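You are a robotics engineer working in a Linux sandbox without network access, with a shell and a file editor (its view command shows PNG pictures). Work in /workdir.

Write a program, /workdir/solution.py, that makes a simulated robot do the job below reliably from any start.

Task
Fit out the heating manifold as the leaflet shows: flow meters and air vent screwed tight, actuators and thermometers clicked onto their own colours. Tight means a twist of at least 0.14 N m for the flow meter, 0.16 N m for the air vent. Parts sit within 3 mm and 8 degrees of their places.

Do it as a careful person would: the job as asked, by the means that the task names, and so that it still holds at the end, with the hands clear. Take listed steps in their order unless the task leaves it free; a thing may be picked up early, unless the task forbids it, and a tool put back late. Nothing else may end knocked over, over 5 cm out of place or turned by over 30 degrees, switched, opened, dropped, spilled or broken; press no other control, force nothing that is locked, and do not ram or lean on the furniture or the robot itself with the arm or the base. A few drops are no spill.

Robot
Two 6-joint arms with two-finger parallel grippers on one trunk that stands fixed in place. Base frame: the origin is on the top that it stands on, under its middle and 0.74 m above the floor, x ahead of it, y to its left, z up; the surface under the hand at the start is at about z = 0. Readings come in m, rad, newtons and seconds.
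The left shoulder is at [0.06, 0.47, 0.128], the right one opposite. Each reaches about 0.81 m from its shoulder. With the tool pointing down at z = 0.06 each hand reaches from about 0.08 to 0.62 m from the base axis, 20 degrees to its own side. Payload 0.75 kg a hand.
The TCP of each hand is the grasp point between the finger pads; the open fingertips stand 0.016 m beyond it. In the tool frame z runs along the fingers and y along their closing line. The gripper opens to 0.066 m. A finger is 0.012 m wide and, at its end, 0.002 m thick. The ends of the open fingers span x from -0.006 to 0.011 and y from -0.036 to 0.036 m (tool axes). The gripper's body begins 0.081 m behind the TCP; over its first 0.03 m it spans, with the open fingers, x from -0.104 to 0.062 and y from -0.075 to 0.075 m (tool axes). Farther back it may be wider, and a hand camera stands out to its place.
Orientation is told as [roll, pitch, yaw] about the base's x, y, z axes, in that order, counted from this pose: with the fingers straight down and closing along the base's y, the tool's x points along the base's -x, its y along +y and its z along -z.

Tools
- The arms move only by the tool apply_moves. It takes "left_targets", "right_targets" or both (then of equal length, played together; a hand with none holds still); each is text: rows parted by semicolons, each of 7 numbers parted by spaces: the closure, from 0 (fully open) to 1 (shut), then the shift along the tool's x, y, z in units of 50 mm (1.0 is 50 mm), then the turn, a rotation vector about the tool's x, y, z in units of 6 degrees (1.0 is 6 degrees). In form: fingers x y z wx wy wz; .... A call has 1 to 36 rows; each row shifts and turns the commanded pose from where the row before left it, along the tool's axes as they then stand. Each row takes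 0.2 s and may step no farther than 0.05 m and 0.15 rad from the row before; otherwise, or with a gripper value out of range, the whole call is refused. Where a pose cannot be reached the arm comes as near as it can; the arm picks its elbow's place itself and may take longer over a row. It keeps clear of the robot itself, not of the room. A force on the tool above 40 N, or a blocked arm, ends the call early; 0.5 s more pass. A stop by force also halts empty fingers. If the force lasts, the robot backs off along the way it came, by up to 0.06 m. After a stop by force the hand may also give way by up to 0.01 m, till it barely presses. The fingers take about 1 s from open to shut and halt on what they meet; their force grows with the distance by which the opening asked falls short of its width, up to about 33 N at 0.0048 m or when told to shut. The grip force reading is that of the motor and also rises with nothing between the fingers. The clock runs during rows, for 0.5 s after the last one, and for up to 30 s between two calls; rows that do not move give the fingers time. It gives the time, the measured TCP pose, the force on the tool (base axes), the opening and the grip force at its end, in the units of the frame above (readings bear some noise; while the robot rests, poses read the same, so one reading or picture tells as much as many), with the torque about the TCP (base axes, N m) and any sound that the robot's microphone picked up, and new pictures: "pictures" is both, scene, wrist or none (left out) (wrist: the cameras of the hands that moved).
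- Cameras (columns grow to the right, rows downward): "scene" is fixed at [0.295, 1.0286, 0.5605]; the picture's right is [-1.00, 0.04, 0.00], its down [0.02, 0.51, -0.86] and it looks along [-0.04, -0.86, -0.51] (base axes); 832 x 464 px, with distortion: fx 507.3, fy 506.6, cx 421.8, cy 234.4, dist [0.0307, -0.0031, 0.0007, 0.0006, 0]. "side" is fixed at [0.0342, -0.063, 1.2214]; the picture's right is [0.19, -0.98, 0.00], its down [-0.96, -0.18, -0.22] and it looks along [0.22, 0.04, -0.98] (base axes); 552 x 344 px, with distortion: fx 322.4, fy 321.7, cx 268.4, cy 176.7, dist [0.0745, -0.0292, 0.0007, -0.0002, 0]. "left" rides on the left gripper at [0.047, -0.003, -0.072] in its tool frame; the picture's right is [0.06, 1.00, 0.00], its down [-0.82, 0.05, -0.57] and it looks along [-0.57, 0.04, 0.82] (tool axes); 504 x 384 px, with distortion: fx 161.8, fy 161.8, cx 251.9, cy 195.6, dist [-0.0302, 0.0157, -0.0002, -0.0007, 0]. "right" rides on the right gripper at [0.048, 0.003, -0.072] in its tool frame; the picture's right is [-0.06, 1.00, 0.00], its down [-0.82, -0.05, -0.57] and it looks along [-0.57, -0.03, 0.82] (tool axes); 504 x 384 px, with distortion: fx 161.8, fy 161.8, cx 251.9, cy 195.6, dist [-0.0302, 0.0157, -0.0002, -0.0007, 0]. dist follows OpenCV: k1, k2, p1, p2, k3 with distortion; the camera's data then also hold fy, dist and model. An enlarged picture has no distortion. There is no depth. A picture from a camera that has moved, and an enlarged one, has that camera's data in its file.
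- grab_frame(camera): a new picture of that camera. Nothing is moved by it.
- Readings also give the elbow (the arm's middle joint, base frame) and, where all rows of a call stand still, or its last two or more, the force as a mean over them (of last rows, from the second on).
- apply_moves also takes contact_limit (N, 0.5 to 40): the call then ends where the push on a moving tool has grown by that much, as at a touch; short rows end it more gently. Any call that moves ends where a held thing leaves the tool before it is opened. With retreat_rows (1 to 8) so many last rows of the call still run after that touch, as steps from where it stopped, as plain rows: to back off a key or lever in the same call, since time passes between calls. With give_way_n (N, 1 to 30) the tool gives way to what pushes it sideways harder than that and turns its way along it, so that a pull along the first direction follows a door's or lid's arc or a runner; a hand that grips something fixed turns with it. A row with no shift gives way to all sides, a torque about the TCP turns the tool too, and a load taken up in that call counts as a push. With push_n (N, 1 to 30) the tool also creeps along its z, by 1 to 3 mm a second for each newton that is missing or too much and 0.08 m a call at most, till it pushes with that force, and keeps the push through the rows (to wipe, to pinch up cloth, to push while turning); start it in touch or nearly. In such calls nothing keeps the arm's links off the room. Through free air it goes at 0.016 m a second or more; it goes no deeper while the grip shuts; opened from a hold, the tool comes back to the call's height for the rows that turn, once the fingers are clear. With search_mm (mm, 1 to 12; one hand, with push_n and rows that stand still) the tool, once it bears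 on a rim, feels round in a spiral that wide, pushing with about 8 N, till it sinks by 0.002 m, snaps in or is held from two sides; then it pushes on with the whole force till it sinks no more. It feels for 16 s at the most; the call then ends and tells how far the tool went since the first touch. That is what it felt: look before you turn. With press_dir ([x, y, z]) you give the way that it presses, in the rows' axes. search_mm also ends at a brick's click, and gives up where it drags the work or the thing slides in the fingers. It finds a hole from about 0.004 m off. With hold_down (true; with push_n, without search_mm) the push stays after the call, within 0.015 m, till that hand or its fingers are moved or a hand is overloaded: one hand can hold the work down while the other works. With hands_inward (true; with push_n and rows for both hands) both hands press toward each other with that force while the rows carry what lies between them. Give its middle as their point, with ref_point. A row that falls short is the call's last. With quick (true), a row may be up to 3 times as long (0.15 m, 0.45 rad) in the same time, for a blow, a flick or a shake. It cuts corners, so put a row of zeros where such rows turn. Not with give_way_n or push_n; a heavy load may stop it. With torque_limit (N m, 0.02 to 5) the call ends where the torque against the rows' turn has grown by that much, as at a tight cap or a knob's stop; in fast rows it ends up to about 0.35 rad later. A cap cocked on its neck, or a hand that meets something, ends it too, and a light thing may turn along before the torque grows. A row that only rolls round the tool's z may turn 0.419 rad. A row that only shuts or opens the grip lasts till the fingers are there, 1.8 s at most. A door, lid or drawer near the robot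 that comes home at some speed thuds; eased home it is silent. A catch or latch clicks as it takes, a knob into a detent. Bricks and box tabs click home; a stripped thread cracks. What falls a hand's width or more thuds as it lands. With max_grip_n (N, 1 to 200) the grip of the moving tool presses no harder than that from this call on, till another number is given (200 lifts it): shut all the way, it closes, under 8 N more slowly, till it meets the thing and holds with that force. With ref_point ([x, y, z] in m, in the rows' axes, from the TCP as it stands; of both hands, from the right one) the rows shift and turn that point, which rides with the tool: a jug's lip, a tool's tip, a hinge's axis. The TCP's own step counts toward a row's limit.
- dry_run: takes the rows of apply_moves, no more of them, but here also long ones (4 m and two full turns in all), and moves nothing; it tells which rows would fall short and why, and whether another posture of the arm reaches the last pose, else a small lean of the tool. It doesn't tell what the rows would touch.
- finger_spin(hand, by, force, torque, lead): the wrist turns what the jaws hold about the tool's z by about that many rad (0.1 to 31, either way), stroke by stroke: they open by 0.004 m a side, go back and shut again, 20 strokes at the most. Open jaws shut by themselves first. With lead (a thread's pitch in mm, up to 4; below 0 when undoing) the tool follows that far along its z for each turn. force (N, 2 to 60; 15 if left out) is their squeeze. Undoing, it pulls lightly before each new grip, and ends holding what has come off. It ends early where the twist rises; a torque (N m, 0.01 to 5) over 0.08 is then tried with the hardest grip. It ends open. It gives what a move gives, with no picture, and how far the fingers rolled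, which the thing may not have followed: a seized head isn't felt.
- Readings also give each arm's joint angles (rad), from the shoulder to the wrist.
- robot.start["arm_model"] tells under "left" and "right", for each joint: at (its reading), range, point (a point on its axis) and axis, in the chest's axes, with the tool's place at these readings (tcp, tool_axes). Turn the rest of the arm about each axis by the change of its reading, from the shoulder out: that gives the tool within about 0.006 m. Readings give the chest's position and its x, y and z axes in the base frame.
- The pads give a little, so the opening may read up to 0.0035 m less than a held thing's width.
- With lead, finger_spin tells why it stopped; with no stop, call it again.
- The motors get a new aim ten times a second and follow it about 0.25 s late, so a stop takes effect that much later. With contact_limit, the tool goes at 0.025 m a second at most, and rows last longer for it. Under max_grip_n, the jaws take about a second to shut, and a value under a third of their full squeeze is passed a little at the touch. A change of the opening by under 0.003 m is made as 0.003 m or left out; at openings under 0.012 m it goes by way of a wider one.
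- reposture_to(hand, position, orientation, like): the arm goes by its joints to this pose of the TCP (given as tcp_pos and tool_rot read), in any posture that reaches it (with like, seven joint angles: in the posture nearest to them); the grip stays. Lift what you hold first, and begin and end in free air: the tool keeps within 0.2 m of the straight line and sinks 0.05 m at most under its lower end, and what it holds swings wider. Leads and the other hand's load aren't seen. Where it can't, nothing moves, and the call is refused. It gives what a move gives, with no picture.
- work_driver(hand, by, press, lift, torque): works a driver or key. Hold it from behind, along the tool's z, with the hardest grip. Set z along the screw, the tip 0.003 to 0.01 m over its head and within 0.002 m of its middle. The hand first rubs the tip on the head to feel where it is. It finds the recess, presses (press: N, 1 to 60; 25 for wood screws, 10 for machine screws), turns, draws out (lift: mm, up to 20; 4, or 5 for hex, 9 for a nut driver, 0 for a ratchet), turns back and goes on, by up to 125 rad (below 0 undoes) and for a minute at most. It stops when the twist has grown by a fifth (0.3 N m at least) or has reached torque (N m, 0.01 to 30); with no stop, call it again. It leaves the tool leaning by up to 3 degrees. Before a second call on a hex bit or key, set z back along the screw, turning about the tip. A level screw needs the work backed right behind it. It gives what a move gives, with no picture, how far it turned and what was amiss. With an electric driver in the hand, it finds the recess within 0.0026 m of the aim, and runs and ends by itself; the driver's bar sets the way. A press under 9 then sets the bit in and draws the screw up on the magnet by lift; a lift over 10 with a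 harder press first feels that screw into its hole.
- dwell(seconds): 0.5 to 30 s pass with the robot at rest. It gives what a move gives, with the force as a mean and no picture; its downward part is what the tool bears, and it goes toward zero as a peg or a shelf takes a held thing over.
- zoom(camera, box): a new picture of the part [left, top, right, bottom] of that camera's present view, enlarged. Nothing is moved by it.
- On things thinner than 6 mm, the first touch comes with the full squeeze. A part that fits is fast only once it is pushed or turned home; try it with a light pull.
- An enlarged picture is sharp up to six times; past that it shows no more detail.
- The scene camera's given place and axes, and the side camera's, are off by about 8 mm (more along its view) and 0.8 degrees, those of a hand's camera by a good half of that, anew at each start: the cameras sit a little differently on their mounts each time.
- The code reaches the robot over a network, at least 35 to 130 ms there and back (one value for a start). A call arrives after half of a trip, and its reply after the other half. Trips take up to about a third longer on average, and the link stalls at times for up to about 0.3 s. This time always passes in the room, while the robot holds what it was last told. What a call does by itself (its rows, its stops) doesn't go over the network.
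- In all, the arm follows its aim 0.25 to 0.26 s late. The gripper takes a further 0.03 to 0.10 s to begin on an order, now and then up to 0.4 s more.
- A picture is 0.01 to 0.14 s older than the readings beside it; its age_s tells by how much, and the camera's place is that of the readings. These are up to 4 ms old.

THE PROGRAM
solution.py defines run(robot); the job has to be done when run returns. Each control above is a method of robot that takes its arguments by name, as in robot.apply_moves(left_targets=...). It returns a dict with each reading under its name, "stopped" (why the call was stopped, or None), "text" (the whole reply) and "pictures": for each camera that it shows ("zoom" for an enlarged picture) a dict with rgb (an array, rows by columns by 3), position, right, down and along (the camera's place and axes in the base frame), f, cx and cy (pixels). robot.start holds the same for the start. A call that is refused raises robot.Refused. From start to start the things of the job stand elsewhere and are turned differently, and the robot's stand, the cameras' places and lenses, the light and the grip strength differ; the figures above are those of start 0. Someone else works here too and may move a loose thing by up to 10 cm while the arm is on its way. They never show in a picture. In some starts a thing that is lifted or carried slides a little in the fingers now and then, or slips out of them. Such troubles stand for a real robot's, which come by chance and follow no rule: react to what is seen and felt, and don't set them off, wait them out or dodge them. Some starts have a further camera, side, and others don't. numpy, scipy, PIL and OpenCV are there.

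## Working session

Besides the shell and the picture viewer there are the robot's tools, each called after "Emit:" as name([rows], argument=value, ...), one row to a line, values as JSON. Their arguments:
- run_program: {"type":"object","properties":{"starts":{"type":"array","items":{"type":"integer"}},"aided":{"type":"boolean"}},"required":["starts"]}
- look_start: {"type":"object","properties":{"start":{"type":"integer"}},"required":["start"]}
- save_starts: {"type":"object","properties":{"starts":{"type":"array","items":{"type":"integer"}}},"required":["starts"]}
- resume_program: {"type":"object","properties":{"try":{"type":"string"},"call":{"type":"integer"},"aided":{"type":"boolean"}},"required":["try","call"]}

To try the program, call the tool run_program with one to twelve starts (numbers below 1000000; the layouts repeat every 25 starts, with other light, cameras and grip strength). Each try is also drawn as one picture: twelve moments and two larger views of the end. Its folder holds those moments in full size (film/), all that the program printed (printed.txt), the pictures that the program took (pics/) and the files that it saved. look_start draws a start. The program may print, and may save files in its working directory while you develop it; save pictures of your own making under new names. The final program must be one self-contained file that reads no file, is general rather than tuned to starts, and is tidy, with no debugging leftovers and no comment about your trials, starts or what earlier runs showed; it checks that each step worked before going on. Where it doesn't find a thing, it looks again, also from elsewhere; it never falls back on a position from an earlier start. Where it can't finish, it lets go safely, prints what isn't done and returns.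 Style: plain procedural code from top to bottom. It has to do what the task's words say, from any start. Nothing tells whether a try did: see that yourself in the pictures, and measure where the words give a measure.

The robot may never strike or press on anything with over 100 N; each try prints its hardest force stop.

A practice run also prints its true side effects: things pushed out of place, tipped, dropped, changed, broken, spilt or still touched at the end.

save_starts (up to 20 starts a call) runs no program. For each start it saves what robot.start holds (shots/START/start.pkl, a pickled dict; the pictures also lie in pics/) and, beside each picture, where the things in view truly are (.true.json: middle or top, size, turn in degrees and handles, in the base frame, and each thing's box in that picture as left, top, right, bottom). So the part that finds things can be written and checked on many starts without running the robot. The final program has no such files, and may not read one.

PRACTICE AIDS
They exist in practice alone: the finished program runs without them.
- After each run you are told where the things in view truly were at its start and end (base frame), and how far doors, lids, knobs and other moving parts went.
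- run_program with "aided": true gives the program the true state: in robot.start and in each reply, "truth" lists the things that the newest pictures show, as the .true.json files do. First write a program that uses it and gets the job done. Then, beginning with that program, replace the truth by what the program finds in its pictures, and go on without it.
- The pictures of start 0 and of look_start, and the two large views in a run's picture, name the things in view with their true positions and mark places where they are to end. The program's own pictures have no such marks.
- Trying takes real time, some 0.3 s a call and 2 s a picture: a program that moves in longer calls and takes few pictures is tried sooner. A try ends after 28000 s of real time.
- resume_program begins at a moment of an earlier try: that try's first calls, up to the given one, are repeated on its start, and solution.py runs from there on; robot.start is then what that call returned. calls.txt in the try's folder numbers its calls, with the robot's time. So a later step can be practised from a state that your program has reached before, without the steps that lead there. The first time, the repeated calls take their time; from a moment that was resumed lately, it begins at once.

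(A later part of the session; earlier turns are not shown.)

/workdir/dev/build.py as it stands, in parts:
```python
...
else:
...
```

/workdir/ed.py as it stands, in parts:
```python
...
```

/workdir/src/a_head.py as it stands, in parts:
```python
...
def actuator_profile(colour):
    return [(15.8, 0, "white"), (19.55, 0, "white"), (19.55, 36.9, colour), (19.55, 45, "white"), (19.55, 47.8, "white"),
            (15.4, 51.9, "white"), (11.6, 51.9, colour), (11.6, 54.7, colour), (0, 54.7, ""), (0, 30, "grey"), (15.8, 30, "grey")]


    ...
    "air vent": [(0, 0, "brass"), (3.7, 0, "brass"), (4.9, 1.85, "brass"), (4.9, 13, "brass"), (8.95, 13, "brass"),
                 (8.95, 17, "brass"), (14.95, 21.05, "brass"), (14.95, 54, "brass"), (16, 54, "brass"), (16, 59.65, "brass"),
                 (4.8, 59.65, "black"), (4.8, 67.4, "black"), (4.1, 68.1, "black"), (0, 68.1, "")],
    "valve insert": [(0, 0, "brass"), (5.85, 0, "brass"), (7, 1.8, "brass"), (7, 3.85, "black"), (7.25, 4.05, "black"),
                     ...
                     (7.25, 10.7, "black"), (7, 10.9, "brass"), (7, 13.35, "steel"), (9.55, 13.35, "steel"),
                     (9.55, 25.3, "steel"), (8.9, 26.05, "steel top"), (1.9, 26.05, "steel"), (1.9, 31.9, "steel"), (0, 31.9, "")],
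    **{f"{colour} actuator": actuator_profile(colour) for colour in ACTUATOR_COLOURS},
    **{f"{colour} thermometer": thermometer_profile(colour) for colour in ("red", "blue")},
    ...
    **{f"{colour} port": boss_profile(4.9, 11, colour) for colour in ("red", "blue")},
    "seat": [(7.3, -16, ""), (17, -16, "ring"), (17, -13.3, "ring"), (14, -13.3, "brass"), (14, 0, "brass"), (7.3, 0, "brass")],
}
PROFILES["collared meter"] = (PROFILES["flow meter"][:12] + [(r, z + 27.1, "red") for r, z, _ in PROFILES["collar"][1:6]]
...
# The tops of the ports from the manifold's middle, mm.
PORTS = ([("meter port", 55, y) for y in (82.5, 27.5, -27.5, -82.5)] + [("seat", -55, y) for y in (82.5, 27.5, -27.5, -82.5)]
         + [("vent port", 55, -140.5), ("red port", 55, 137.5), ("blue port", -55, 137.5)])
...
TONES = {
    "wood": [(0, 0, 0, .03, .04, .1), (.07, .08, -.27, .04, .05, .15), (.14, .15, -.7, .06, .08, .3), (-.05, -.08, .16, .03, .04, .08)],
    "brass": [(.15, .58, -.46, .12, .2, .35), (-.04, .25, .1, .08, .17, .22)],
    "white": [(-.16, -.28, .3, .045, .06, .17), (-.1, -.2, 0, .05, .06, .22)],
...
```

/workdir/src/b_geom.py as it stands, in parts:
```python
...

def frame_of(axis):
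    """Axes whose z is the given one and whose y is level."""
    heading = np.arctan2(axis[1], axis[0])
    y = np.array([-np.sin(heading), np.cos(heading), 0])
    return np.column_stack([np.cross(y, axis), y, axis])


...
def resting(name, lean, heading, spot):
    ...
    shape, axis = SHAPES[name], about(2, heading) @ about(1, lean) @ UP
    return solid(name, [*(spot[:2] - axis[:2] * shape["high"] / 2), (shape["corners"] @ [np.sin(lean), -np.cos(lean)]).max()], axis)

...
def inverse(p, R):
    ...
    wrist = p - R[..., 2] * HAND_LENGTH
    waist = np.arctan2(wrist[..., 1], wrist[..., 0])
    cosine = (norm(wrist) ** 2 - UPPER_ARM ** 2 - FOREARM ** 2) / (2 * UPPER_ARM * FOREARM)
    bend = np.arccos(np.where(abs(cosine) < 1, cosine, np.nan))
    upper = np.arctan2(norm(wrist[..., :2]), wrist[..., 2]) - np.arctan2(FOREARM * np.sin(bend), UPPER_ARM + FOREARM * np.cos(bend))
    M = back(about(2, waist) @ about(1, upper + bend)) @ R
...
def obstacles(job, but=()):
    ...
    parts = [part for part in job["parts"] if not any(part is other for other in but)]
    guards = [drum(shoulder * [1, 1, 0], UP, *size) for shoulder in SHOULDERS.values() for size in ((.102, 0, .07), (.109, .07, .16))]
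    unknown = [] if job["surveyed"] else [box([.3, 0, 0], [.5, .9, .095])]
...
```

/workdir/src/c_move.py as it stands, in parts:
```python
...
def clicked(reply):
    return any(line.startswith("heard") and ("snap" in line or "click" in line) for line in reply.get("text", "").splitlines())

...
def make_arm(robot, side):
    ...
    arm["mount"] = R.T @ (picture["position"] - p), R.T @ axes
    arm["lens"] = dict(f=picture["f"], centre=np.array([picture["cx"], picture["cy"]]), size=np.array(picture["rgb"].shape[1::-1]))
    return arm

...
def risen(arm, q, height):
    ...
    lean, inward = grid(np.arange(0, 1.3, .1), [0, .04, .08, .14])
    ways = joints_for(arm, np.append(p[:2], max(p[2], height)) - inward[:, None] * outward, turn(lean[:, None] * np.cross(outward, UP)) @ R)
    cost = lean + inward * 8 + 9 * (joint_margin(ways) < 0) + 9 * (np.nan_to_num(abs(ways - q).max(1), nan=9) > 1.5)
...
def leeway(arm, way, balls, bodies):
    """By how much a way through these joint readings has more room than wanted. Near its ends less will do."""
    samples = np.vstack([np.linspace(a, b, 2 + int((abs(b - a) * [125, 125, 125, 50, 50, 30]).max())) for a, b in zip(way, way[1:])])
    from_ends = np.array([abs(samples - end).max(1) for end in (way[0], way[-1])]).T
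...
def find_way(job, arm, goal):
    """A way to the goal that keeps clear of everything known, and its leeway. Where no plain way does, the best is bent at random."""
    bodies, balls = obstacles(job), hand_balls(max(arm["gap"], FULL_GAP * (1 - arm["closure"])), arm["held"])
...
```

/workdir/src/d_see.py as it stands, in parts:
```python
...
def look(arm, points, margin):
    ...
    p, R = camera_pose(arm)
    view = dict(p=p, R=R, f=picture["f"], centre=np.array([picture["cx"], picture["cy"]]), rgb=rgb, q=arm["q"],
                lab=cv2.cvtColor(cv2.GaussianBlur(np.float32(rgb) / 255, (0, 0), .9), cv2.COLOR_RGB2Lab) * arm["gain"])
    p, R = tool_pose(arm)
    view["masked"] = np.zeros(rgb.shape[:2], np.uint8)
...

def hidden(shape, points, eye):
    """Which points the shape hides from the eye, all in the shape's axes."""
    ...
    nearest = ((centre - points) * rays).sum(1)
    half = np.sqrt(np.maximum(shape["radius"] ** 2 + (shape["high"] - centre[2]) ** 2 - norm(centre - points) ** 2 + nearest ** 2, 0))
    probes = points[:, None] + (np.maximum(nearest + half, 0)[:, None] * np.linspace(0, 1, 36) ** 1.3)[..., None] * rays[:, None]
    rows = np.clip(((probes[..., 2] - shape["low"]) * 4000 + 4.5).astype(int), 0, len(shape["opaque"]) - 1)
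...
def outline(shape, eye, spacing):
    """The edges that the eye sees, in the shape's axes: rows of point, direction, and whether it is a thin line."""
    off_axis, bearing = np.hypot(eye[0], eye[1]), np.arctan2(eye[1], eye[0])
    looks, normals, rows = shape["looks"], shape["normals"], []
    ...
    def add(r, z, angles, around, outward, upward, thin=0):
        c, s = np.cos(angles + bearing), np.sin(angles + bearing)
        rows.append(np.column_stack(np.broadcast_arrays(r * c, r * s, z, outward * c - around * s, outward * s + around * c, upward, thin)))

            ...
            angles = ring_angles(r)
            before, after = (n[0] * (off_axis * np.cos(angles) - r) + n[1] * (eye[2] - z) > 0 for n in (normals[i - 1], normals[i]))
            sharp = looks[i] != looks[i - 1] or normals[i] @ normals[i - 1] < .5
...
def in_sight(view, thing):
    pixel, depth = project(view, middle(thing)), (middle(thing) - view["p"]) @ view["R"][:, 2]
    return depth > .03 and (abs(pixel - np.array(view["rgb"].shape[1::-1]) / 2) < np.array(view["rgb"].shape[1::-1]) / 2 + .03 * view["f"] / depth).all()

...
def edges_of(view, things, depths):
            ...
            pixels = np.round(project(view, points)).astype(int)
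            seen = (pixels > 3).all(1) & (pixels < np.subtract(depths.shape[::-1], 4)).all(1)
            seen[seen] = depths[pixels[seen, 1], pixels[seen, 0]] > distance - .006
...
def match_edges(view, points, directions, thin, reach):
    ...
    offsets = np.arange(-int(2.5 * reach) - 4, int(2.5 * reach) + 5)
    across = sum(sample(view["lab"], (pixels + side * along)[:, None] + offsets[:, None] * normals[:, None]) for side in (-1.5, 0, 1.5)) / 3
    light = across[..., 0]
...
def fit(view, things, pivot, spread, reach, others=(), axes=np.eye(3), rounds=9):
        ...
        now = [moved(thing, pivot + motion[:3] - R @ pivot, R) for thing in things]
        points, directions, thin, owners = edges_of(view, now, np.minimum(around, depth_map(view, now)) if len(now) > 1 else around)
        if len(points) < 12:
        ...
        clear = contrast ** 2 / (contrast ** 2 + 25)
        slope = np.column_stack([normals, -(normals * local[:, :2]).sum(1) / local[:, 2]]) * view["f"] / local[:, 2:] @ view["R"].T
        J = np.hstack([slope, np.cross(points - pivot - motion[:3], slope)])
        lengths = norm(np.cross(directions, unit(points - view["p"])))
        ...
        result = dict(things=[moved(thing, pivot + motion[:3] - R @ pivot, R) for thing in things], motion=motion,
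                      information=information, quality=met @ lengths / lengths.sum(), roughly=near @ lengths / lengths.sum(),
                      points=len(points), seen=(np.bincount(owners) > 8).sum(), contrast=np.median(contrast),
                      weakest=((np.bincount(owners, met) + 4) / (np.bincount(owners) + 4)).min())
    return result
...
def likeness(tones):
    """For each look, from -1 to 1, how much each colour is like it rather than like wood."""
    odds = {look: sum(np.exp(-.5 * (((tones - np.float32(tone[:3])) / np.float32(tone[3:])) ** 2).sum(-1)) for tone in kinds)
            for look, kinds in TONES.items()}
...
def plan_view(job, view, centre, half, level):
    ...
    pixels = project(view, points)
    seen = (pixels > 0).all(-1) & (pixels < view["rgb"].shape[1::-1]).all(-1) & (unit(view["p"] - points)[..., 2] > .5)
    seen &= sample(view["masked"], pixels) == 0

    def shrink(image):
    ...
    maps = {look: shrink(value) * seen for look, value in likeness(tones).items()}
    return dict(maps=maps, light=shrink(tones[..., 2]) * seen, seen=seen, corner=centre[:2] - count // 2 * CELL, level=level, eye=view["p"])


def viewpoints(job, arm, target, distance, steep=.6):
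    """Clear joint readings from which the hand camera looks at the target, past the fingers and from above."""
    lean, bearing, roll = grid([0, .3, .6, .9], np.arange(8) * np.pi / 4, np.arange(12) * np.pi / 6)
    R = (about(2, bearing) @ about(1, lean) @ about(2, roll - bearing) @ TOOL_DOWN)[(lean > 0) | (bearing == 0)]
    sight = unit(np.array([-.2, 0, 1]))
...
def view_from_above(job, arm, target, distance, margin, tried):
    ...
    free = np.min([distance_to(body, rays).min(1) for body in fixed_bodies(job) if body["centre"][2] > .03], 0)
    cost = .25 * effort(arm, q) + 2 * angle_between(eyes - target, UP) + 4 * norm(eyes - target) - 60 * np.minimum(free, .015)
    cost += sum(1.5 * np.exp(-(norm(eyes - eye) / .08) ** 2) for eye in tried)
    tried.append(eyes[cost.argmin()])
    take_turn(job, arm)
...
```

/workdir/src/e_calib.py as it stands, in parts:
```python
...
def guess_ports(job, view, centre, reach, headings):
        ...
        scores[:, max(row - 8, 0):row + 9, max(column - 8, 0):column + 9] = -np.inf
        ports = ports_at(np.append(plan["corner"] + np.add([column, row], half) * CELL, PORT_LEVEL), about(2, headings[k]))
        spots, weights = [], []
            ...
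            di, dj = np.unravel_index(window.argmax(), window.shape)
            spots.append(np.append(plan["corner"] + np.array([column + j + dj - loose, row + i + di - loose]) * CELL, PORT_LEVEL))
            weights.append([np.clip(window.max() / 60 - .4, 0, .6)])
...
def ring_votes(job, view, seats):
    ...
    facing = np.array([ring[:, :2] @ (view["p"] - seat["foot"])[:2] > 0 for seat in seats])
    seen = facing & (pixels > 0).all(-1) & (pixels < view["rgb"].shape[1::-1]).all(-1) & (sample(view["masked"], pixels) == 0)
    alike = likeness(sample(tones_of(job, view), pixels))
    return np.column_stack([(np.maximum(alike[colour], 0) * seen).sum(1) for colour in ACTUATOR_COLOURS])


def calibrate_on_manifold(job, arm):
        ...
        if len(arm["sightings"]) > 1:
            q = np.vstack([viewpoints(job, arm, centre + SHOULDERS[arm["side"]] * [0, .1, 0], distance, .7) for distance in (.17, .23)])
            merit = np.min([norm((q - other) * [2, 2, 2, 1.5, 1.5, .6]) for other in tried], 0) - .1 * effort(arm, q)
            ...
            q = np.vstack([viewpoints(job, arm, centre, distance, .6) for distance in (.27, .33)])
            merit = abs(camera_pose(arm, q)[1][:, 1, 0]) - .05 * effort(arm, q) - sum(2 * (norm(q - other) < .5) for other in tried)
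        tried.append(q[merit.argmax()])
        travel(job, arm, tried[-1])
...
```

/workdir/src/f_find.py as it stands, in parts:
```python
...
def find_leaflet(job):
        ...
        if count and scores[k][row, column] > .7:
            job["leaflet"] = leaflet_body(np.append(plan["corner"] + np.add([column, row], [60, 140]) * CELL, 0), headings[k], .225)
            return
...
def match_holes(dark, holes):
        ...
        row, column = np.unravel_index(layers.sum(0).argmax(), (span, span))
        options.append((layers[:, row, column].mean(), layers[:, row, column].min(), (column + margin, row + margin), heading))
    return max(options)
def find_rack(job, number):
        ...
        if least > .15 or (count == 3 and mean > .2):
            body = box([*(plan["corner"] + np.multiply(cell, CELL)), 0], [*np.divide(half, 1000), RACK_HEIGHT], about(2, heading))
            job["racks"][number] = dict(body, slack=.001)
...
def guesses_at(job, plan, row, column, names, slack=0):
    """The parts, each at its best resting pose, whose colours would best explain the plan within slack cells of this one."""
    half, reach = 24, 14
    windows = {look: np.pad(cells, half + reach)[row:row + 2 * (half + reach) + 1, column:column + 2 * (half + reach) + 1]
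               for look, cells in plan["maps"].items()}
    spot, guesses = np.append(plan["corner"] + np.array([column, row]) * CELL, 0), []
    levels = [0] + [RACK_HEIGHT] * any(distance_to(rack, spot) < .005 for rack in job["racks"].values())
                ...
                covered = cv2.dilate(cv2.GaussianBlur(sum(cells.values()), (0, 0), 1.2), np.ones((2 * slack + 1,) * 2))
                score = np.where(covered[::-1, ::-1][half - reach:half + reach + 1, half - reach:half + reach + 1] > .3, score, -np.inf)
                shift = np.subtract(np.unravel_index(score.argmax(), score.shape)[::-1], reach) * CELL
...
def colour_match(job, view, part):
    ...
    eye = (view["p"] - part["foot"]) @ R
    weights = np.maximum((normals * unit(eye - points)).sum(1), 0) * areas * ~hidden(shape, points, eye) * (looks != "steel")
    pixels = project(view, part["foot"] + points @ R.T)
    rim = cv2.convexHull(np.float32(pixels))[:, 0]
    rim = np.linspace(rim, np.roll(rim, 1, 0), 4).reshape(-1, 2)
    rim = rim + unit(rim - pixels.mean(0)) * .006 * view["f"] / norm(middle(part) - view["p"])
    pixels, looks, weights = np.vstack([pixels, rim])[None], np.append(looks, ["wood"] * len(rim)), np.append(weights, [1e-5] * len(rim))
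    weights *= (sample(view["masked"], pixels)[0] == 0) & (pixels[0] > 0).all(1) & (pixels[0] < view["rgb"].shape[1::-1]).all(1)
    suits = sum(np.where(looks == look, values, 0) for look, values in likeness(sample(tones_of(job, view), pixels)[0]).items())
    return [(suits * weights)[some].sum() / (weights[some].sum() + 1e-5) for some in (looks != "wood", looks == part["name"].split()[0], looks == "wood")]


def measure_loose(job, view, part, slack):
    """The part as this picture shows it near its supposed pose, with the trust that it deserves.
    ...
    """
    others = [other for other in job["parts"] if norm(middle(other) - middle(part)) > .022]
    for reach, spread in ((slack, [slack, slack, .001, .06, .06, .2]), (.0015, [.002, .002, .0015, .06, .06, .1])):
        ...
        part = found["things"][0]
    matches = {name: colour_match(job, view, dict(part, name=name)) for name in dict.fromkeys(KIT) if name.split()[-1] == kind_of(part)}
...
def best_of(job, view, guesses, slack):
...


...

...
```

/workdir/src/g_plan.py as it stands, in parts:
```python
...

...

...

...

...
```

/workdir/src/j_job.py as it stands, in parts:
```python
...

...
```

```bash
cd /workdir && cp -r src /tmp/src_before_tidy && cat > /tmp/e.py <<'EOF'
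from ed import *
A,B,C,D,E,F,G,H,I,J='a_head.py b_geom.py c_move.py d_see.py e_calib.py f_find.py g_plan.py h_handle.py i_mount.py j_job.py'.split()
sub(A,'''    return [(15.8, 0, "white"), (19.55, 0, "white"), (19.55, 36.9, colour), (19.55, 45, "white"), (19.55, 47.8, "white"),
            (15.4, 51.9, "white"), (11.6, 51.9, colour), (11.6, 54.7, colour), (0, 54.7, ""), (0, 30, "grey"), (15.8, 30, "grey")]''',
'''    return [(15.8, 0, "white"), (19.55, 0, "white"), (19.55, 36.9, colour), (19.55, 45, "white"),
            (19.55, 47.8, "white"), (15.4, 51.9, "white"), (11.6, 51.9, colour), (11.6, 54.7, colour), (0, 54.7, ""),
            (0, 30, "grey"), (15.8, 30, "grey")]''')
sub(A,'''(16, 54, "brass"), (16, 59.65, "brass"),
                 (4.8, 59.65''','''(16, 54, "brass"),
                 (16, 59.65, "brass"), (4.8, 59.65''')
sub(A,'''(1.9, 26.05, "steel"), (1.9, 31.9, "steel"), (0, 31.9, "")],''','''(1.9, 26.05, "steel"), (1.9, 31.9, "steel"),
                     (0, 31.9, "")],''')
sub(A,'''(14, 0, "brass"), (7.3, 0, "brass")],''','''(14, 0, "brass"),
             (7.3, 0, "brass")],''')
sub(A,'''PORTS = ([("meter port", 55, y) for y in (82.5, 27.5, -27.5, -82.5)] + [("seat", -55, y) for y in (82.5, 27.5, -27.5, -82.5)]''',
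'''PORTS = ([(name, x, y) for name, x in (("meter port", 55), ("seat", -55)) for y in (82.5, 27.5, -27.5, -82.5)]''')
sub(A,'''(.14, .15, -.7, .06, .08, .3), (-.05''','''(.14, .15, -.7, .06, .08, .3),
             (-.05''')
sub(B,'''    return solid(name, [*(spot[:2] - axis[:2] * shape["high"] / 2), (shape["corners"] @ [np.sin(lean), -np.cos(lean)]).max()], axis)''',
'''    height = (shape["corners"] @ [np.sin(lean), -np.cos(lean)]).max()
    return solid(name, [*(spot[:2] - axis[:2] * shape["high"] / 2), height], axis)''')
sub(B,'''    upper = np.arctan2(norm(wrist[..., :2]), wrist[..., 2]) - np.arctan2(FOREARM * np.sin(bend), UPPER_ARM + FOREARM * np.cos(bend))''',
'''    lean = np.arctan2(norm(wrist[..., :2]), wrist[..., 2])
    upper = lean - np.arctan2(FOREARM * np.sin(bend), UPPER_ARM + FOREARM * np.cos(bend))''')
sub(B,'''for shoulder in SHOULDERS.values() for size in ((.102, 0, .07), (.109, .07, .16))]''','''for shoulder in SHOULDERS.values()
              for size in ((.102, 0, .07), (.109, .07, .16))]''')
sub(C,'''    return any(line.startswith("heard") and ("snap" in line or "click" in line) for line in reply.get("text", "").splitlines())''',
'''    sounds = [line for line in reply.get("text", "").splitlines() if line.startswith("heard")]
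    return any("snap" in sound or "click" in sound for sound in sounds)''')
sub(C,'''picture["cy"]]), size=np.array(picture["rgb"].shape[1::-1]))''','''picture["cy"]]),
                       size=np.array(picture["rgb"].shape[1::-1]))''')
sub(C,'''    ways = joints_for(arm, np.append(p[:2], max(p[2], height)) - inward[:, None] * outward, turn(lean[:, None] * np.cross(outward, UP)) @ R)''',
'''    spots = np.append(p[:2], max(p[2], height)) - inward[:, None] * outward
    ways = joints_for(arm, spots, turn(lean[:, None] * np.cross(outward, UP)) @ R)''')
sub(C,'''    samples = np.vstack([np.linspace(a, b, 2 + int((abs(b - a) * [125, 125, 125, 50, 50, 30]).max())) for a, b in zip(way, way[1:])])''',
'''    counts = 2 + (abs(np.diff(way, axis=0)) * [125, 125, 125, 50, 50, 30]).max(1).astype(int)
    samples = np.vstack([np.linspace(a, b, count) for a, b, count in zip(way, way[1:], counts)])''')
sub(C,'''"""A way to the goal that keeps clear of everything known, and its leeway. Where no plain way does, the best is bent at random."""''',
'''"""A way to the goal that keeps clear of all that is known, and its leeway. If need be, a plain way is bent."""''')
sub(D,'''rgb=rgb, q=arm["q"],
                lab=''','''rgb=rgb, q=arm["q"],
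                size=np.array(rgb.shape[1::-1]),
                lab=''')
sub(D,'''def hidden(shape''','''def unmasked(view, pixels):
    """Which of these pixels lie in the picture and are not masked out."""
    return (pixels > 0).all(-1) & (pixels < view["size"]).all(-1) & (sample(view["masked"], pixels) == 0)


def hidden(shape''')
sub(D,'''    half = np.sqrt(np.maximum(shape["radius"] ** 2 + (shape["high"] - centre[2]) ** 2 - norm(centre - points) ** 2 + nearest ** 2, 0))
    probes = points[:, None] + (np.maximum(nearest + half, 0)[:, None] * np.linspace(0, 1, 36) ** 1.3)[..., None] * rays[:, None]''',
'''    bound = shape["radius"] ** 2 + (shape["high"] - centre[2]) ** 2
    lengths = np.maximum(nearest + np.sqrt(np.maximum(bound - norm(centre - points) ** 2 + nearest ** 2, 0)), 0)
    probes = points[:, None] + (lengths[:, None] * np.linspace(0, 1, 36) ** 1.3)[..., None] * rays[:, None]''')
sub(D,'''        rows.append(np.column_stack(np.broadcast_arrays(r * c, r * s, z, outward * c - around * s, outward * s + around * c, upward, thin)))''',
'''        direction = outward * c - around * s, outward * s + around * c, upward
        rows.append(np.column_stack(np.broadcast_arrays(r * c, r * s, z, *direction, thin)))''')
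sub(D,'''n[1] * (eye[2] - z) > 0 for n in (normals[i - 1], normals[i]))''','''n[1] * (eye[2] - z) > 0 for n in normals[[i - 1, i]])''')
sub(D,'''(abs(pixel - np.array(view["rgb"].shape[1::-1]) / 2) < np.array(view["rgb"].shape[1::-1]) / 2 + .03 * view["f"] / depth).all()''',
'''(abs(pixel - view["size"] / 2) < view["size"] / 2 + .03 * view["f"] / depth).all()''')
sub(D,'''(pixels < np.subtract(depths.shape[::-1], 4))''','''(pixels < view["size"] - 4)''')
sub(D,'''    across = sum(sample(view["lab"], (pixels + side * along)[:, None] + offsets[:, None] * normals[:, None]) for side in (-1.5, 0, 1.5)) / 3''',
'''    comb = offsets[:, None] * normals[:, None]
    across = sum(sample(view["lab"], (pixels + side * along)[:, None] + comb) for side in (-1.5, 0, 1.5)) / 3''')
sub(D,'''        points, directions, thin, owners = edges_of(view, now, np.minimum(around, depth_map(view, now)) if len(now) > 1 else around)''',
'''        depths = np.minimum(around, depth_map(view, now)) if len(now) > 1 else around
        points, directions, thin, owners = edges_of(view, now, depths)''')
sub(D,'''        slope = np.column_stack([normals, -(normals * local[:, :2]).sum(1) / local[:, 2]]) * view["f"] / local[:, 2:] @ view["R"].T''',
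'''        slope = np.column_stack([normals, -(normals * local[:, :2]).sum(1) / local[:, 2]])
        slope = slope * view["f"] / local[:, 2:] @ view["R"].T''')
sub(D,'''                      information=information, quality=met @ lengths / lengths.sum(), roughly=near @ lengths / lengths.sum(),
                      points=len(points), seen=(np.bincount(owners) > 8).sum(), contrast=np.median(contrast),
''','''                      information=information, points=len(points), seen=(np.bincount(owners) > 8).sum(),
                      contrast=np.median(contrast), quality=met @ lengths / lengths.sum(),
                      roughly=near @ lengths / lengths.sum(),
''')
sub(D,'''    odds = {look: sum(np.exp(-.5 * (((tones - np.float32(tone[:3])) / np.float32(tone[3:])) ** 2).sum(-1)) for tone in kinds)''',
'''    odds = {look: sum(np.exp(-.5 * (((tones - tone[:3]) / tone[3:]) ** 2).sum(-1)) for tone in np.float32(kinds))''')
sub(D,'''    seen = (pixels > 0).all(-1) & (pixels < view["rgb"].shape[1::-1]).all(-1) & (unit(view["p"] - points)[..., 2] > .5)
    seen &= sample(view["masked"], pixels) == 0
''','''    seen = unmasked(view, pixels) & (unit(view["p"] - points)[..., 2] > .5)
''')
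sub(D,'''corner=centre[:2] - count // 2 * CELL, level=level, eye=view["p"])''','''corner=centre[:2] - count // 2 * CELL,
                level=level, eye=view["p"])


def spot_of(plan, cell, level=0):
    """Where the plan's cell (column, row) lies."""
    return np.append(plan["corner"] + np.multiply(cell, CELL), level)''')
sub(D,''' + 4 * norm(eyes - target) - 60 * np.minimum(free, .015)
''',''' + 4 * norm(eyes - target)
    cost -= 60 * np.minimum(free, .015)
''')
sub(E,'''np.append(plan["corner"] + np.add([column, row], half) * CELL, PORT_LEVEL)''','''spot_of(plan, [column + half, row + half], PORT_LEVEL)''')
sub(E,'''np.append(plan["corner"] + np.array([column + j + dj - loose, row + i + di - loose]) * CELL, PORT_LEVEL)''','''spot_of(plan, [column + j + dj - loose, row + i + di - loose], PORT_LEVEL)''')
sub(E,'''facing & (pixels > 0).all(-1) & (pixels < view["rgb"].shape[1::-1]).all(-1) & (sample(view["masked"], pixels) == 0)''','''facing & unmasked(view, pixels)''')
sub(E,'''            q = np.vstack([viewpoints(job, arm, centre + SHOULDERS[arm["side"]] * [0, .1, 0], distance, .7) for distance in (.17, .23)])''',
'''            target = centre + SHOULDERS[arm["side"]] * [0, .1, 0]
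            q = np.vstack([viewpoints(job, arm, target, distance, .7) for distance in (.17, .23)])''')
sub(E,''' - .05 * effort(arm, q) - sum(2 * (norm(q - other) < .5) for other in tried)''',''' - .05 * effort(arm, q)
            merit -= sum(2 * (norm(q - other) < .5) for other in tried)''')
sub(F,'''leaflet_body(np.append(plan["corner"] + np.add([column, row], [60, 140]) * CELL, 0), headings[k], .225)''','''leaflet_body(spot_of(plan, [column + 60, row + 140]), headings[k], .225)''')
sub(F,'''        options.append((layers[:, row, column].mean(), layers[:, row, column].min(), (column + margin, row + margin), heading))''',
'''        darkness = layers[:, row, column]
        options.append((darkness.mean(), darkness.min(), (column + margin, row + margin), heading))''')
sub(F,'''box([*(plan["corner"] + np.multiply(cell, CELL)), 0], [''','''box(spot_of(plan, cell), [''')
sub(F,'''"""The parts, each at its best resting pose, whose colours would best explain the plan within slack cells of this one."""''',
'''"""The resting parts whose colours would best explain the plan within slack cells of this one."""''')
sub(F,'''np.append(plan["corner"] + np.array([column, row]) * CELL, 0), []''','''spot_of(plan, [column, row]), []''')
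sub(F,'''    half, reach = 24, 14
''','''    half, reach = 24, 14
    inner = slice(half - reach, half + reach + 1)
''')
sub(F,'''covered[::-1, ::-1][half - reach:half + reach + 1, half - reach:half + reach + 1] > .3''','''covered[::-1, ::-1][inner, inner] > .3''')
sub(F,'''.sum(1), 0) * areas * ~hidden(shape, points, eye) * (looks != "steel")
''','''.sum(1), 0) * areas
    weights *= ~hidden(shape, points, eye) & (looks != "steel")
''')
sub(F,'''    pixels, looks, weights = np.vstack([pixels, rim])[None], np.append(looks, ["wood"] * len(rim)), np.append(weights, [1e-5] * len(rim))
    weights *= (sample(view["masked"], pixels)[0] == 0) & (pixels[0] > 0).all(1) & (pixels[0] < view["rgb"].shape[1::-1]).all(1)
    suits = sum(np.where(looks == look, values, 0) for look, values in likeness(sample(tones_of(job, view), pixels)[0]).items())
    return [(suits * weights)[some].sum() / (weights[some].sum() + 1e-5) for some in (looks != "wood", looks == part["name"].split()[0], looks == "wood")]''',
'''    pixels, looks = np.vstack([pixels, rim])[None], np.append(looks, ["wood"] * len(rim))
    weights = np.append(weights, [1e-5] * len(rim)) * unmasked(view, pixels)[0]
    alike = likeness(sample(tones_of(job, view), pixels)[0])
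    suits = sum(np.where(looks == look, values, 0) for look, values in alike.items())
    regions = looks != "wood", looks == part["name"].split()[0], looks == "wood"
    return [(suits * weights)[region].sum() / (weights[region].sum() + 1e-5) for region in regions]''')
sub(F,'''    matches = {name: colour_match(job, view, dict(part, name=name)) for name in dict.fromkeys(KIT) if name.split()[-1] == kind_of(part)}''',
'''    matches = {name: colour_match(job, view, dict(part, name=name)) for name in NAMES if name.split()[-1] == kind_of(part)}''')
sub(A,'''for colour in ACTUATOR_COLOURS]
# Colours''','''for colour in ACTUATOR_COLOURS]
NAMES = list(dict.fromkeys(KIT))
# Colours''')
sub(G,'for name in KIT}','for name in NAMES}')
sub(F,'''            found += [measure_loose(job, view, dict(part, foot=part["foot"] + part["axis"] * [shift, shift, 0]), .002) for shift in (-.006, .006)]''',
'''            for shift in (-.006, .006):
                found.append(measure_loose(job, view, dict(part, foot=part["foot"] + part["axis"] * [shift, shift, 0]), .002))''')
sub(F,'''    pixels = project(view, points[:, None] + ring)
    clear = (sample(view["masked"], pixels) == 0) & (pixels > 0).all(-1) & (pixels < view["rgb"].shape[1::-1]).all(-1)
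    return clear.all(1) & (unit(view["p"] - points)[:, 2] > .68) & ((points - view["p"]) @ view["R"][:, 2] / view["f"] < .0014)''',
'''    clear = unmasked(view, project(view, points[:, None] + ring)).all(1)
    return clear & (unit(view["p"] - points)[:, 2] > .68) & ((points - view["p"]) @ view["R"][:, 2] / view["f"] < .0014)''')
fn(F,'note_parts','''def review_parts(job, view, plan, aim):
    """Measures the known loose parts anew and forgets those that are gone. Returns those that the view bears out."""
    borne_out = []
    for part in [part for part in job["parts"] if "port" not in part and in_sight(view, part)]:
        found, in_full_view = best_of(job, view, [part], .004), part is aim or well_seen(view, middle(part)[None])[0]
        column, row = np.round((middle(part)[:2] - plan["corner"]) / CELL).astype(int)
        if found["trust"] < 1 and in_full_view and 0 <= min(row, column) <= max(row, column) < len(plan["seen"]):
            fresh = best_of(job, view, guesses_at(job, plan, row, column, [part["name"]], 6), .003)
            lead = 0 if found["trust"] < .65 else .3 if found["sure"] else .1
            found = fresh if fresh["trust"] > found["trust"] + lead else found
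        if "name" in found: note("again", part["name"], found["trust"], np.array(found["info"]), (middle(found) - middle(part)) * 1000)  #dbg
        if found["trust"] > .65 and (in_full_view or found["detail"] > .8 * part["detail"]):
            part.update(found)
            borne_out.append(found)
        elif found["trust"] < .45 and in_full_view:
            forget(job, part)
    return borne_out


def lure_of(plan):
    """A map of how much each cell looks like a part with table round it."""
    colours = [cells for look, cells in plan["maps"].items() if look not in ("black", "glass", "wood")]
    table = cv2.morphologyEx(np.uint8(plan["maps"]["wood"] > .3), cv2.MORPH_OPEN, np.ones((7, 7), np.uint8))
    table = cv2.morphologyEx(table, cv2.MORPH_CLOSE, cv2.getStructuringElement(cv2.MORPH_ELLIPSE, (45, 45)))
    return cv2.GaussianBlur(np.maximum(np.max(colours, 0), 0) * table, (0, 0), 2)


def note_parts(job, view, centre, half, aim=None):
    """Brings the list of loose parts up to date with what the view shows round the centre."""
    view = without_fixtures(job, view)
    plan = plan_view(job, view, centre, half, SEARCH_LEVEL)
    borne_out, lure = review_parts(job, view, plan, aim), lure_of(plan)
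    x, y = np.meshgrid(*(plan["corner"][:, None] + np.arange(len(lure)) * CELL))
    pixels = project(view, np.dstack([x, y, np.full(lure.shape, SEARCH_LEVEL)]))
    for _ in range(20):
        taken = np.uint8(depth_map(dict(view, masked=0 * view["masked"]), job["parts"]) < 9)
        lure *= sample(cv2.dilate(taken, np.ones((9, 9), np.uint8)), pixels) == 0
        row, column = np.unravel_index(lure.argmax(), lure.shape)
        if lure[row, column] < .45:
            break
        cv2.circle(lure, (int(column), int(row)), 8, 0, -1)
        names = lacking([part for part in job["parts"] if "port" in part])
        found = best_of(job, view, guesses_at(job, plan, row, column, names), .003)
        if "name" in found: note("found", found["name"], found["trust"], np.array(found["info"]), middle(found) * 1000, found["axis"])  #dbg
        if found["trust"] > .65 and all(found["trust"] > rival["trust"] for rival in borne_out if overlap(rival, found)):
            job["parts"] = [part for part in job["parts"] if "port" in part or not overlap(part, found)] + [found]
            borne_out.append(found)
    show(view, job["parts"], "parts")  #dbg
    return view
''')
sub(F,'''def measure_loose(''','''def overlap(part, other):
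    return norm(middle(other) - middle(part)) < .022


def measure_loose(''')
sub(F,'''if norm(middle(other) - middle(part)) > .022]''','''if not overlap(part, other)]''')
fn(F,'missing','''def lacking(parts):
    """The names of which the kit has more than there are among these parts."""
    return [name for name in NAMES if sum(part["name"] == name for part in parts) < KIT.count(name)]
''')
sub(F,'missing(job)','lacking(job["parts"])',0); sub(J,'missing(job)','lacking(job["parts"])',0)
sub(F,'''                target = spots[(np.minimum(crowd, 70) * np.where(spots[:, 1] * SHOULDERS[job["busy"]][1] > 0, 1, .15)).argmax()]''',
'''                own_side = spots[:, 1] * SHOULDERS[job["busy"]][1] > 0
                target = spots[(np.minimum(crowd, 70) * np.where(own_side, 1, .15)).argmax()]''')
sub(G,'''"""For each grasp the best joint readings to hold the part as it lies, with room above; scores from 0 to 2, or below 0."""''',
'''"""For each grasp a score up to 2, negative if it won't do, and the best joint readings to hold the part as it lies."""''')
sub(G,'''"""As ways_to_hold, for a pick. The more often a part was found hemmed in, the closer the fingers may come to other things."""''',
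'''"""The ways to pick a part. The more often it was found hemmed in, the closer the fingers may come to other things."""''')
sub(G,'''"""Plans to lay a part down at this lean for a better grasp, till one is good enough. A place that leads nowhere yet is a last resort."""''',
'''"""Plans to lay a part down at this lean for a better grasp. A place that leads nowhere yet is a last resort."""''')
sub(G,'''                    plans.append((min(worth + .5, max(onward, .1 * worth - 3)) - .7 - doubt(part), giver, part, place, *way))''',
'''                    worth = min(worth + .5, max(onward, .1 * worth - 3)) - .7 - doubt(part)
                    plans.append((worth, giver, part, place, *way))''')
sub(G,'''"""Plans to straddle the back of a lying part with the fingertips and draw it along the table to where it can be gripped.''',
'''"""Plans to straddle a lying part with the fingertips and draw it along the table to where it can be gripped.''')
sub(G,'''    R = about(2, np.arctan2(part["axis"][1], part["axis"][0])) @ about(0, tilt) @ about(1, lean) @ TOOL_DOWN @ about(2, facing)''',
'''    R = about(2, heading_of(part["axis"])) @ about(0, tilt) @ about(1, lean) @ TOOL_DOWN @ about(2, facing)''')
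sub(B,'''def frame_of(axis):
    """Axes whose z is the given one and whose y is level."""
    heading = np.arctan2(axis[1], axis[0])
''','''def heading_of(v):
    return np.arctan2(v[..., 1], v[..., 0])


def frame_of(axis):
    """Axes whose z is the given one and whose y is level."""
    heading = heading_of(axis)
''')
sub(B,'np.arctan2(wrist[..., 1], wrist[..., 0])','heading_of(wrist)')
sub(D,'np.arctan2(eye[1], eye[0])','heading_of(eye)')
sub(G,'np.arctan2(homeward[1], homeward[0])','heading_of(homeward)')
sub(I,'np.arctan2(outward[1], outward[0])','heading_of(outward)')
sub(G,'''    bodies = [dict(body, slack=.004 * any(body is rack for rack in job["racks"].values())) for body in obstacles(job, [part])]
    options = []''','''    bodies = [dict(body, slack=4 * body.get("slack", 0)) for body in obstacles(job, [part])]
    balls, options = hand_balls(.7 * width), []''')
sub(G,'''            if (room > .003).any():
                room[room > .003] = np.minimum(room[room > .003], clearance(arm, level[room > .003], hand_balls(.7 * width), bodies, .012))''',
'''            some = room > .003
            if some.any():
                room[some] = np.minimum(room[some], clearance(arm, level[some], balls, bodies, .012))''')
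sub(G,'''        plans.append((score + 20 * worth * (score > 0), dict(seen_from(part, p[k], R[k]), width=.7 * width - SPARE_GAP), q, shift))''',
'''        grasp = dict(seen_from(part, p[k], R[k]), width=.7 * width - SPARE_GAP)
        plans.append((score + 20 * worth * (score > 0), grasp, q, shift))''')
sub(H,'''            change = .3 * angle_between(found["things"][0]["axis"], expected["axis"]) + 5 * norm(middle(found["things"][0]) - middle(expected))''',
'''            now = found["things"][0]
            change = .3 * angle_between(now["axis"], expected["axis"]) + 5 * norm(middle(now) - middle(expected))''')
sub(I,'''        odds = np.exp(-(norm(offsets) / .0015) ** 2) * np.prod([1 - .8 * np.exp(-(norm(offsets - miss) / .0012) ** 2) for miss in failed], 0)''',
'''        odds = np.exp(-(norm(offsets) / .0015) ** 2)
        odds *= np.prod([1 - .8 * np.exp(-(norm(offsets - miss) / .0012) ** 2) for miss in failed], 0)''')
sub(I,'''miss * [crooked, crooked, 1], axis=axis if crooked else UP,
                sunk=''','''miss * [crooked, crooked, 1],
                axis=axis if crooked else UP, sunk=''')
sub(I,'''    push_in(arm, grasp, home, -.003, .003, [(6, 0), (14, 0), (21, 0), (26, 0), (30, 0), (33, 0)][:4 + part["presses"]], 35 + 3 * part["presses"])''',
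'''    forces = [(force, 0) for force in (6, 14, 21, 26, 30, 33)[:4 + part["presses"]]]
    push_in(arm, grasp, home, -.003, .003, forces, 35 + 3 * part["presses"])''')
sub(J,'''        starts += [pose_of(ports) for ports in guess_ports(job, view, centre, .11, turn_of(R)[2] + np.radians(np.arange(-21, 22, 3)))]''',
'''        headings = turn_of(R)[2] + np.radians(np.arange(-21, 22, 3))
        starts += [pose_of(ports) for ports in guess_ports(job, view, centre, .11, headings)]''')
sub(J,'''            things = [moved(seen_from(thing, centre, R), centre + motion[:3], turn(motion[3:]) @ R) for thing in fixtures(job)]
            found = fit(view, things, centre + motion[:3], [''','''            pivot = centre + motion[:3]
            things = [moved(seen_from(thing, centre, R), pivot, turn(motion[3:]) @ R) for thing in fixtures(job)]
            found = fit(view, things, pivot, [''')
sub(J,'''    if placed(job, name, port) or (name in lacking(job["parts"]) and norm((job["scene"] - home_of(job, name, port)["foot"])[:2]) < .04):''',
'''    at_port = norm((job["scene"] - home_of(job, name, port)["foot"])[:2]) < .04
    if placed(job, name, port) or (at_port and name in lacking(job["parts"])):''')
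sub(J,'''    return [(f"{ACTUATOR_COLOURS[colours[port - 4]]} actuator" if name == "actuator" else name, port) for name, port in STEPS]''',
'''    actuators = {4 + seat: f"{ACTUATOR_COLOURS[colour]} actuator" for seat, colour in enumerate(colours)}
    return [(actuators[port] if name == "actuator" else name, port) for name, port in STEPS]''')
EOF
PYTHONPATH=. python3 /tmp/e.py && python3 dev/build.py final && awk 'length>124{print FNR": "$0}' solution.py; awk 'length>120' solution.py | wc -l; grep -n 'shape\[1::-1\]\|fromkeys' solution.py | cut -c1-110
```

```text
1189:                 found.append(measure_loose(job, view, dict(part, foot=part["foot"] + part["axis"] * [shift, shift, 0]), .002))
34
115:NAMES = list(dict.fromkeys(KIT))
452:                       size=np.array(picture["rgb"].shape[1::-1]))
628:                size=np.array(rgb.shape[1::-1]),
```

```bash
cd /workdir && cat > /tmp/e.py <<'EOF'
from ed import *
sub('f_find.py','''            for shift in (-.006, .006):
                found.append(measure_loose(job, view, dict(part, foot=part["foot"] + part["axis"] * [shift, shift, 0]), .002))''',
'''            for shift in np.outer([-.006, .006], part["axis"] * [1, 1, 0]):
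                found.append(measure_loose(job, view, dict(part, foot=part["foot"] + shift), .002))''')
sub('g_plan.py','''    bodies = [dict(body, slack=4 * body.get("slack", 0)) for body in obstacles(job, [part])]
''','''    racks = job["racks"].values()
    bodies = [dict(body, slack=.004 * any(body is rack for rack in racks)) for body in obstacles(job, [part])]
''')
EOF
PYTHONPATH=. python3 /tmp/e.py && cat > dev/same.py <<'EOF'
PORT_CONTRAST=0
def show(*a,**k): pass
def save_job(*a): pass
def note(*a): pass
class Same(Replay):
    bad=0
    def __getattr__(s,name):
        def call(**k):
            D['n']+=1; nm,kk,r=s.calls[D['n']]
            if nm!=name or kk!=k:
                Same.bad+=1
                if Same.bad<4: print('differs at',D['n'],nm,name,str(kk)[:150],str(k)[:150])
                assert nm==name
            return dict(r,pictures={c:dec(p) for c,p in r['pictures'].items()})
        return call
rp=Same(sys.argv[1]); rp.Refused=KeyboardInterrupt
_run(rp); print(sys.argv[1],D['n'],'calls,',Same.bad,'differ')
EOF
export OMP_NUM_THREADS=1; (./rx dev/same.py 040_start42 & ./rx dev/same.py 040_start48 & wait) 2>&1 | tail -20
```

```text
The manifold is fitted out.
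040_start48 745 calls, 0 differ
The manifold is fitted out.
040_start42 878 calls, 0 differ
```

```bash
cd /workdir && python3 dev/build.py
```

```text
(no output)
```

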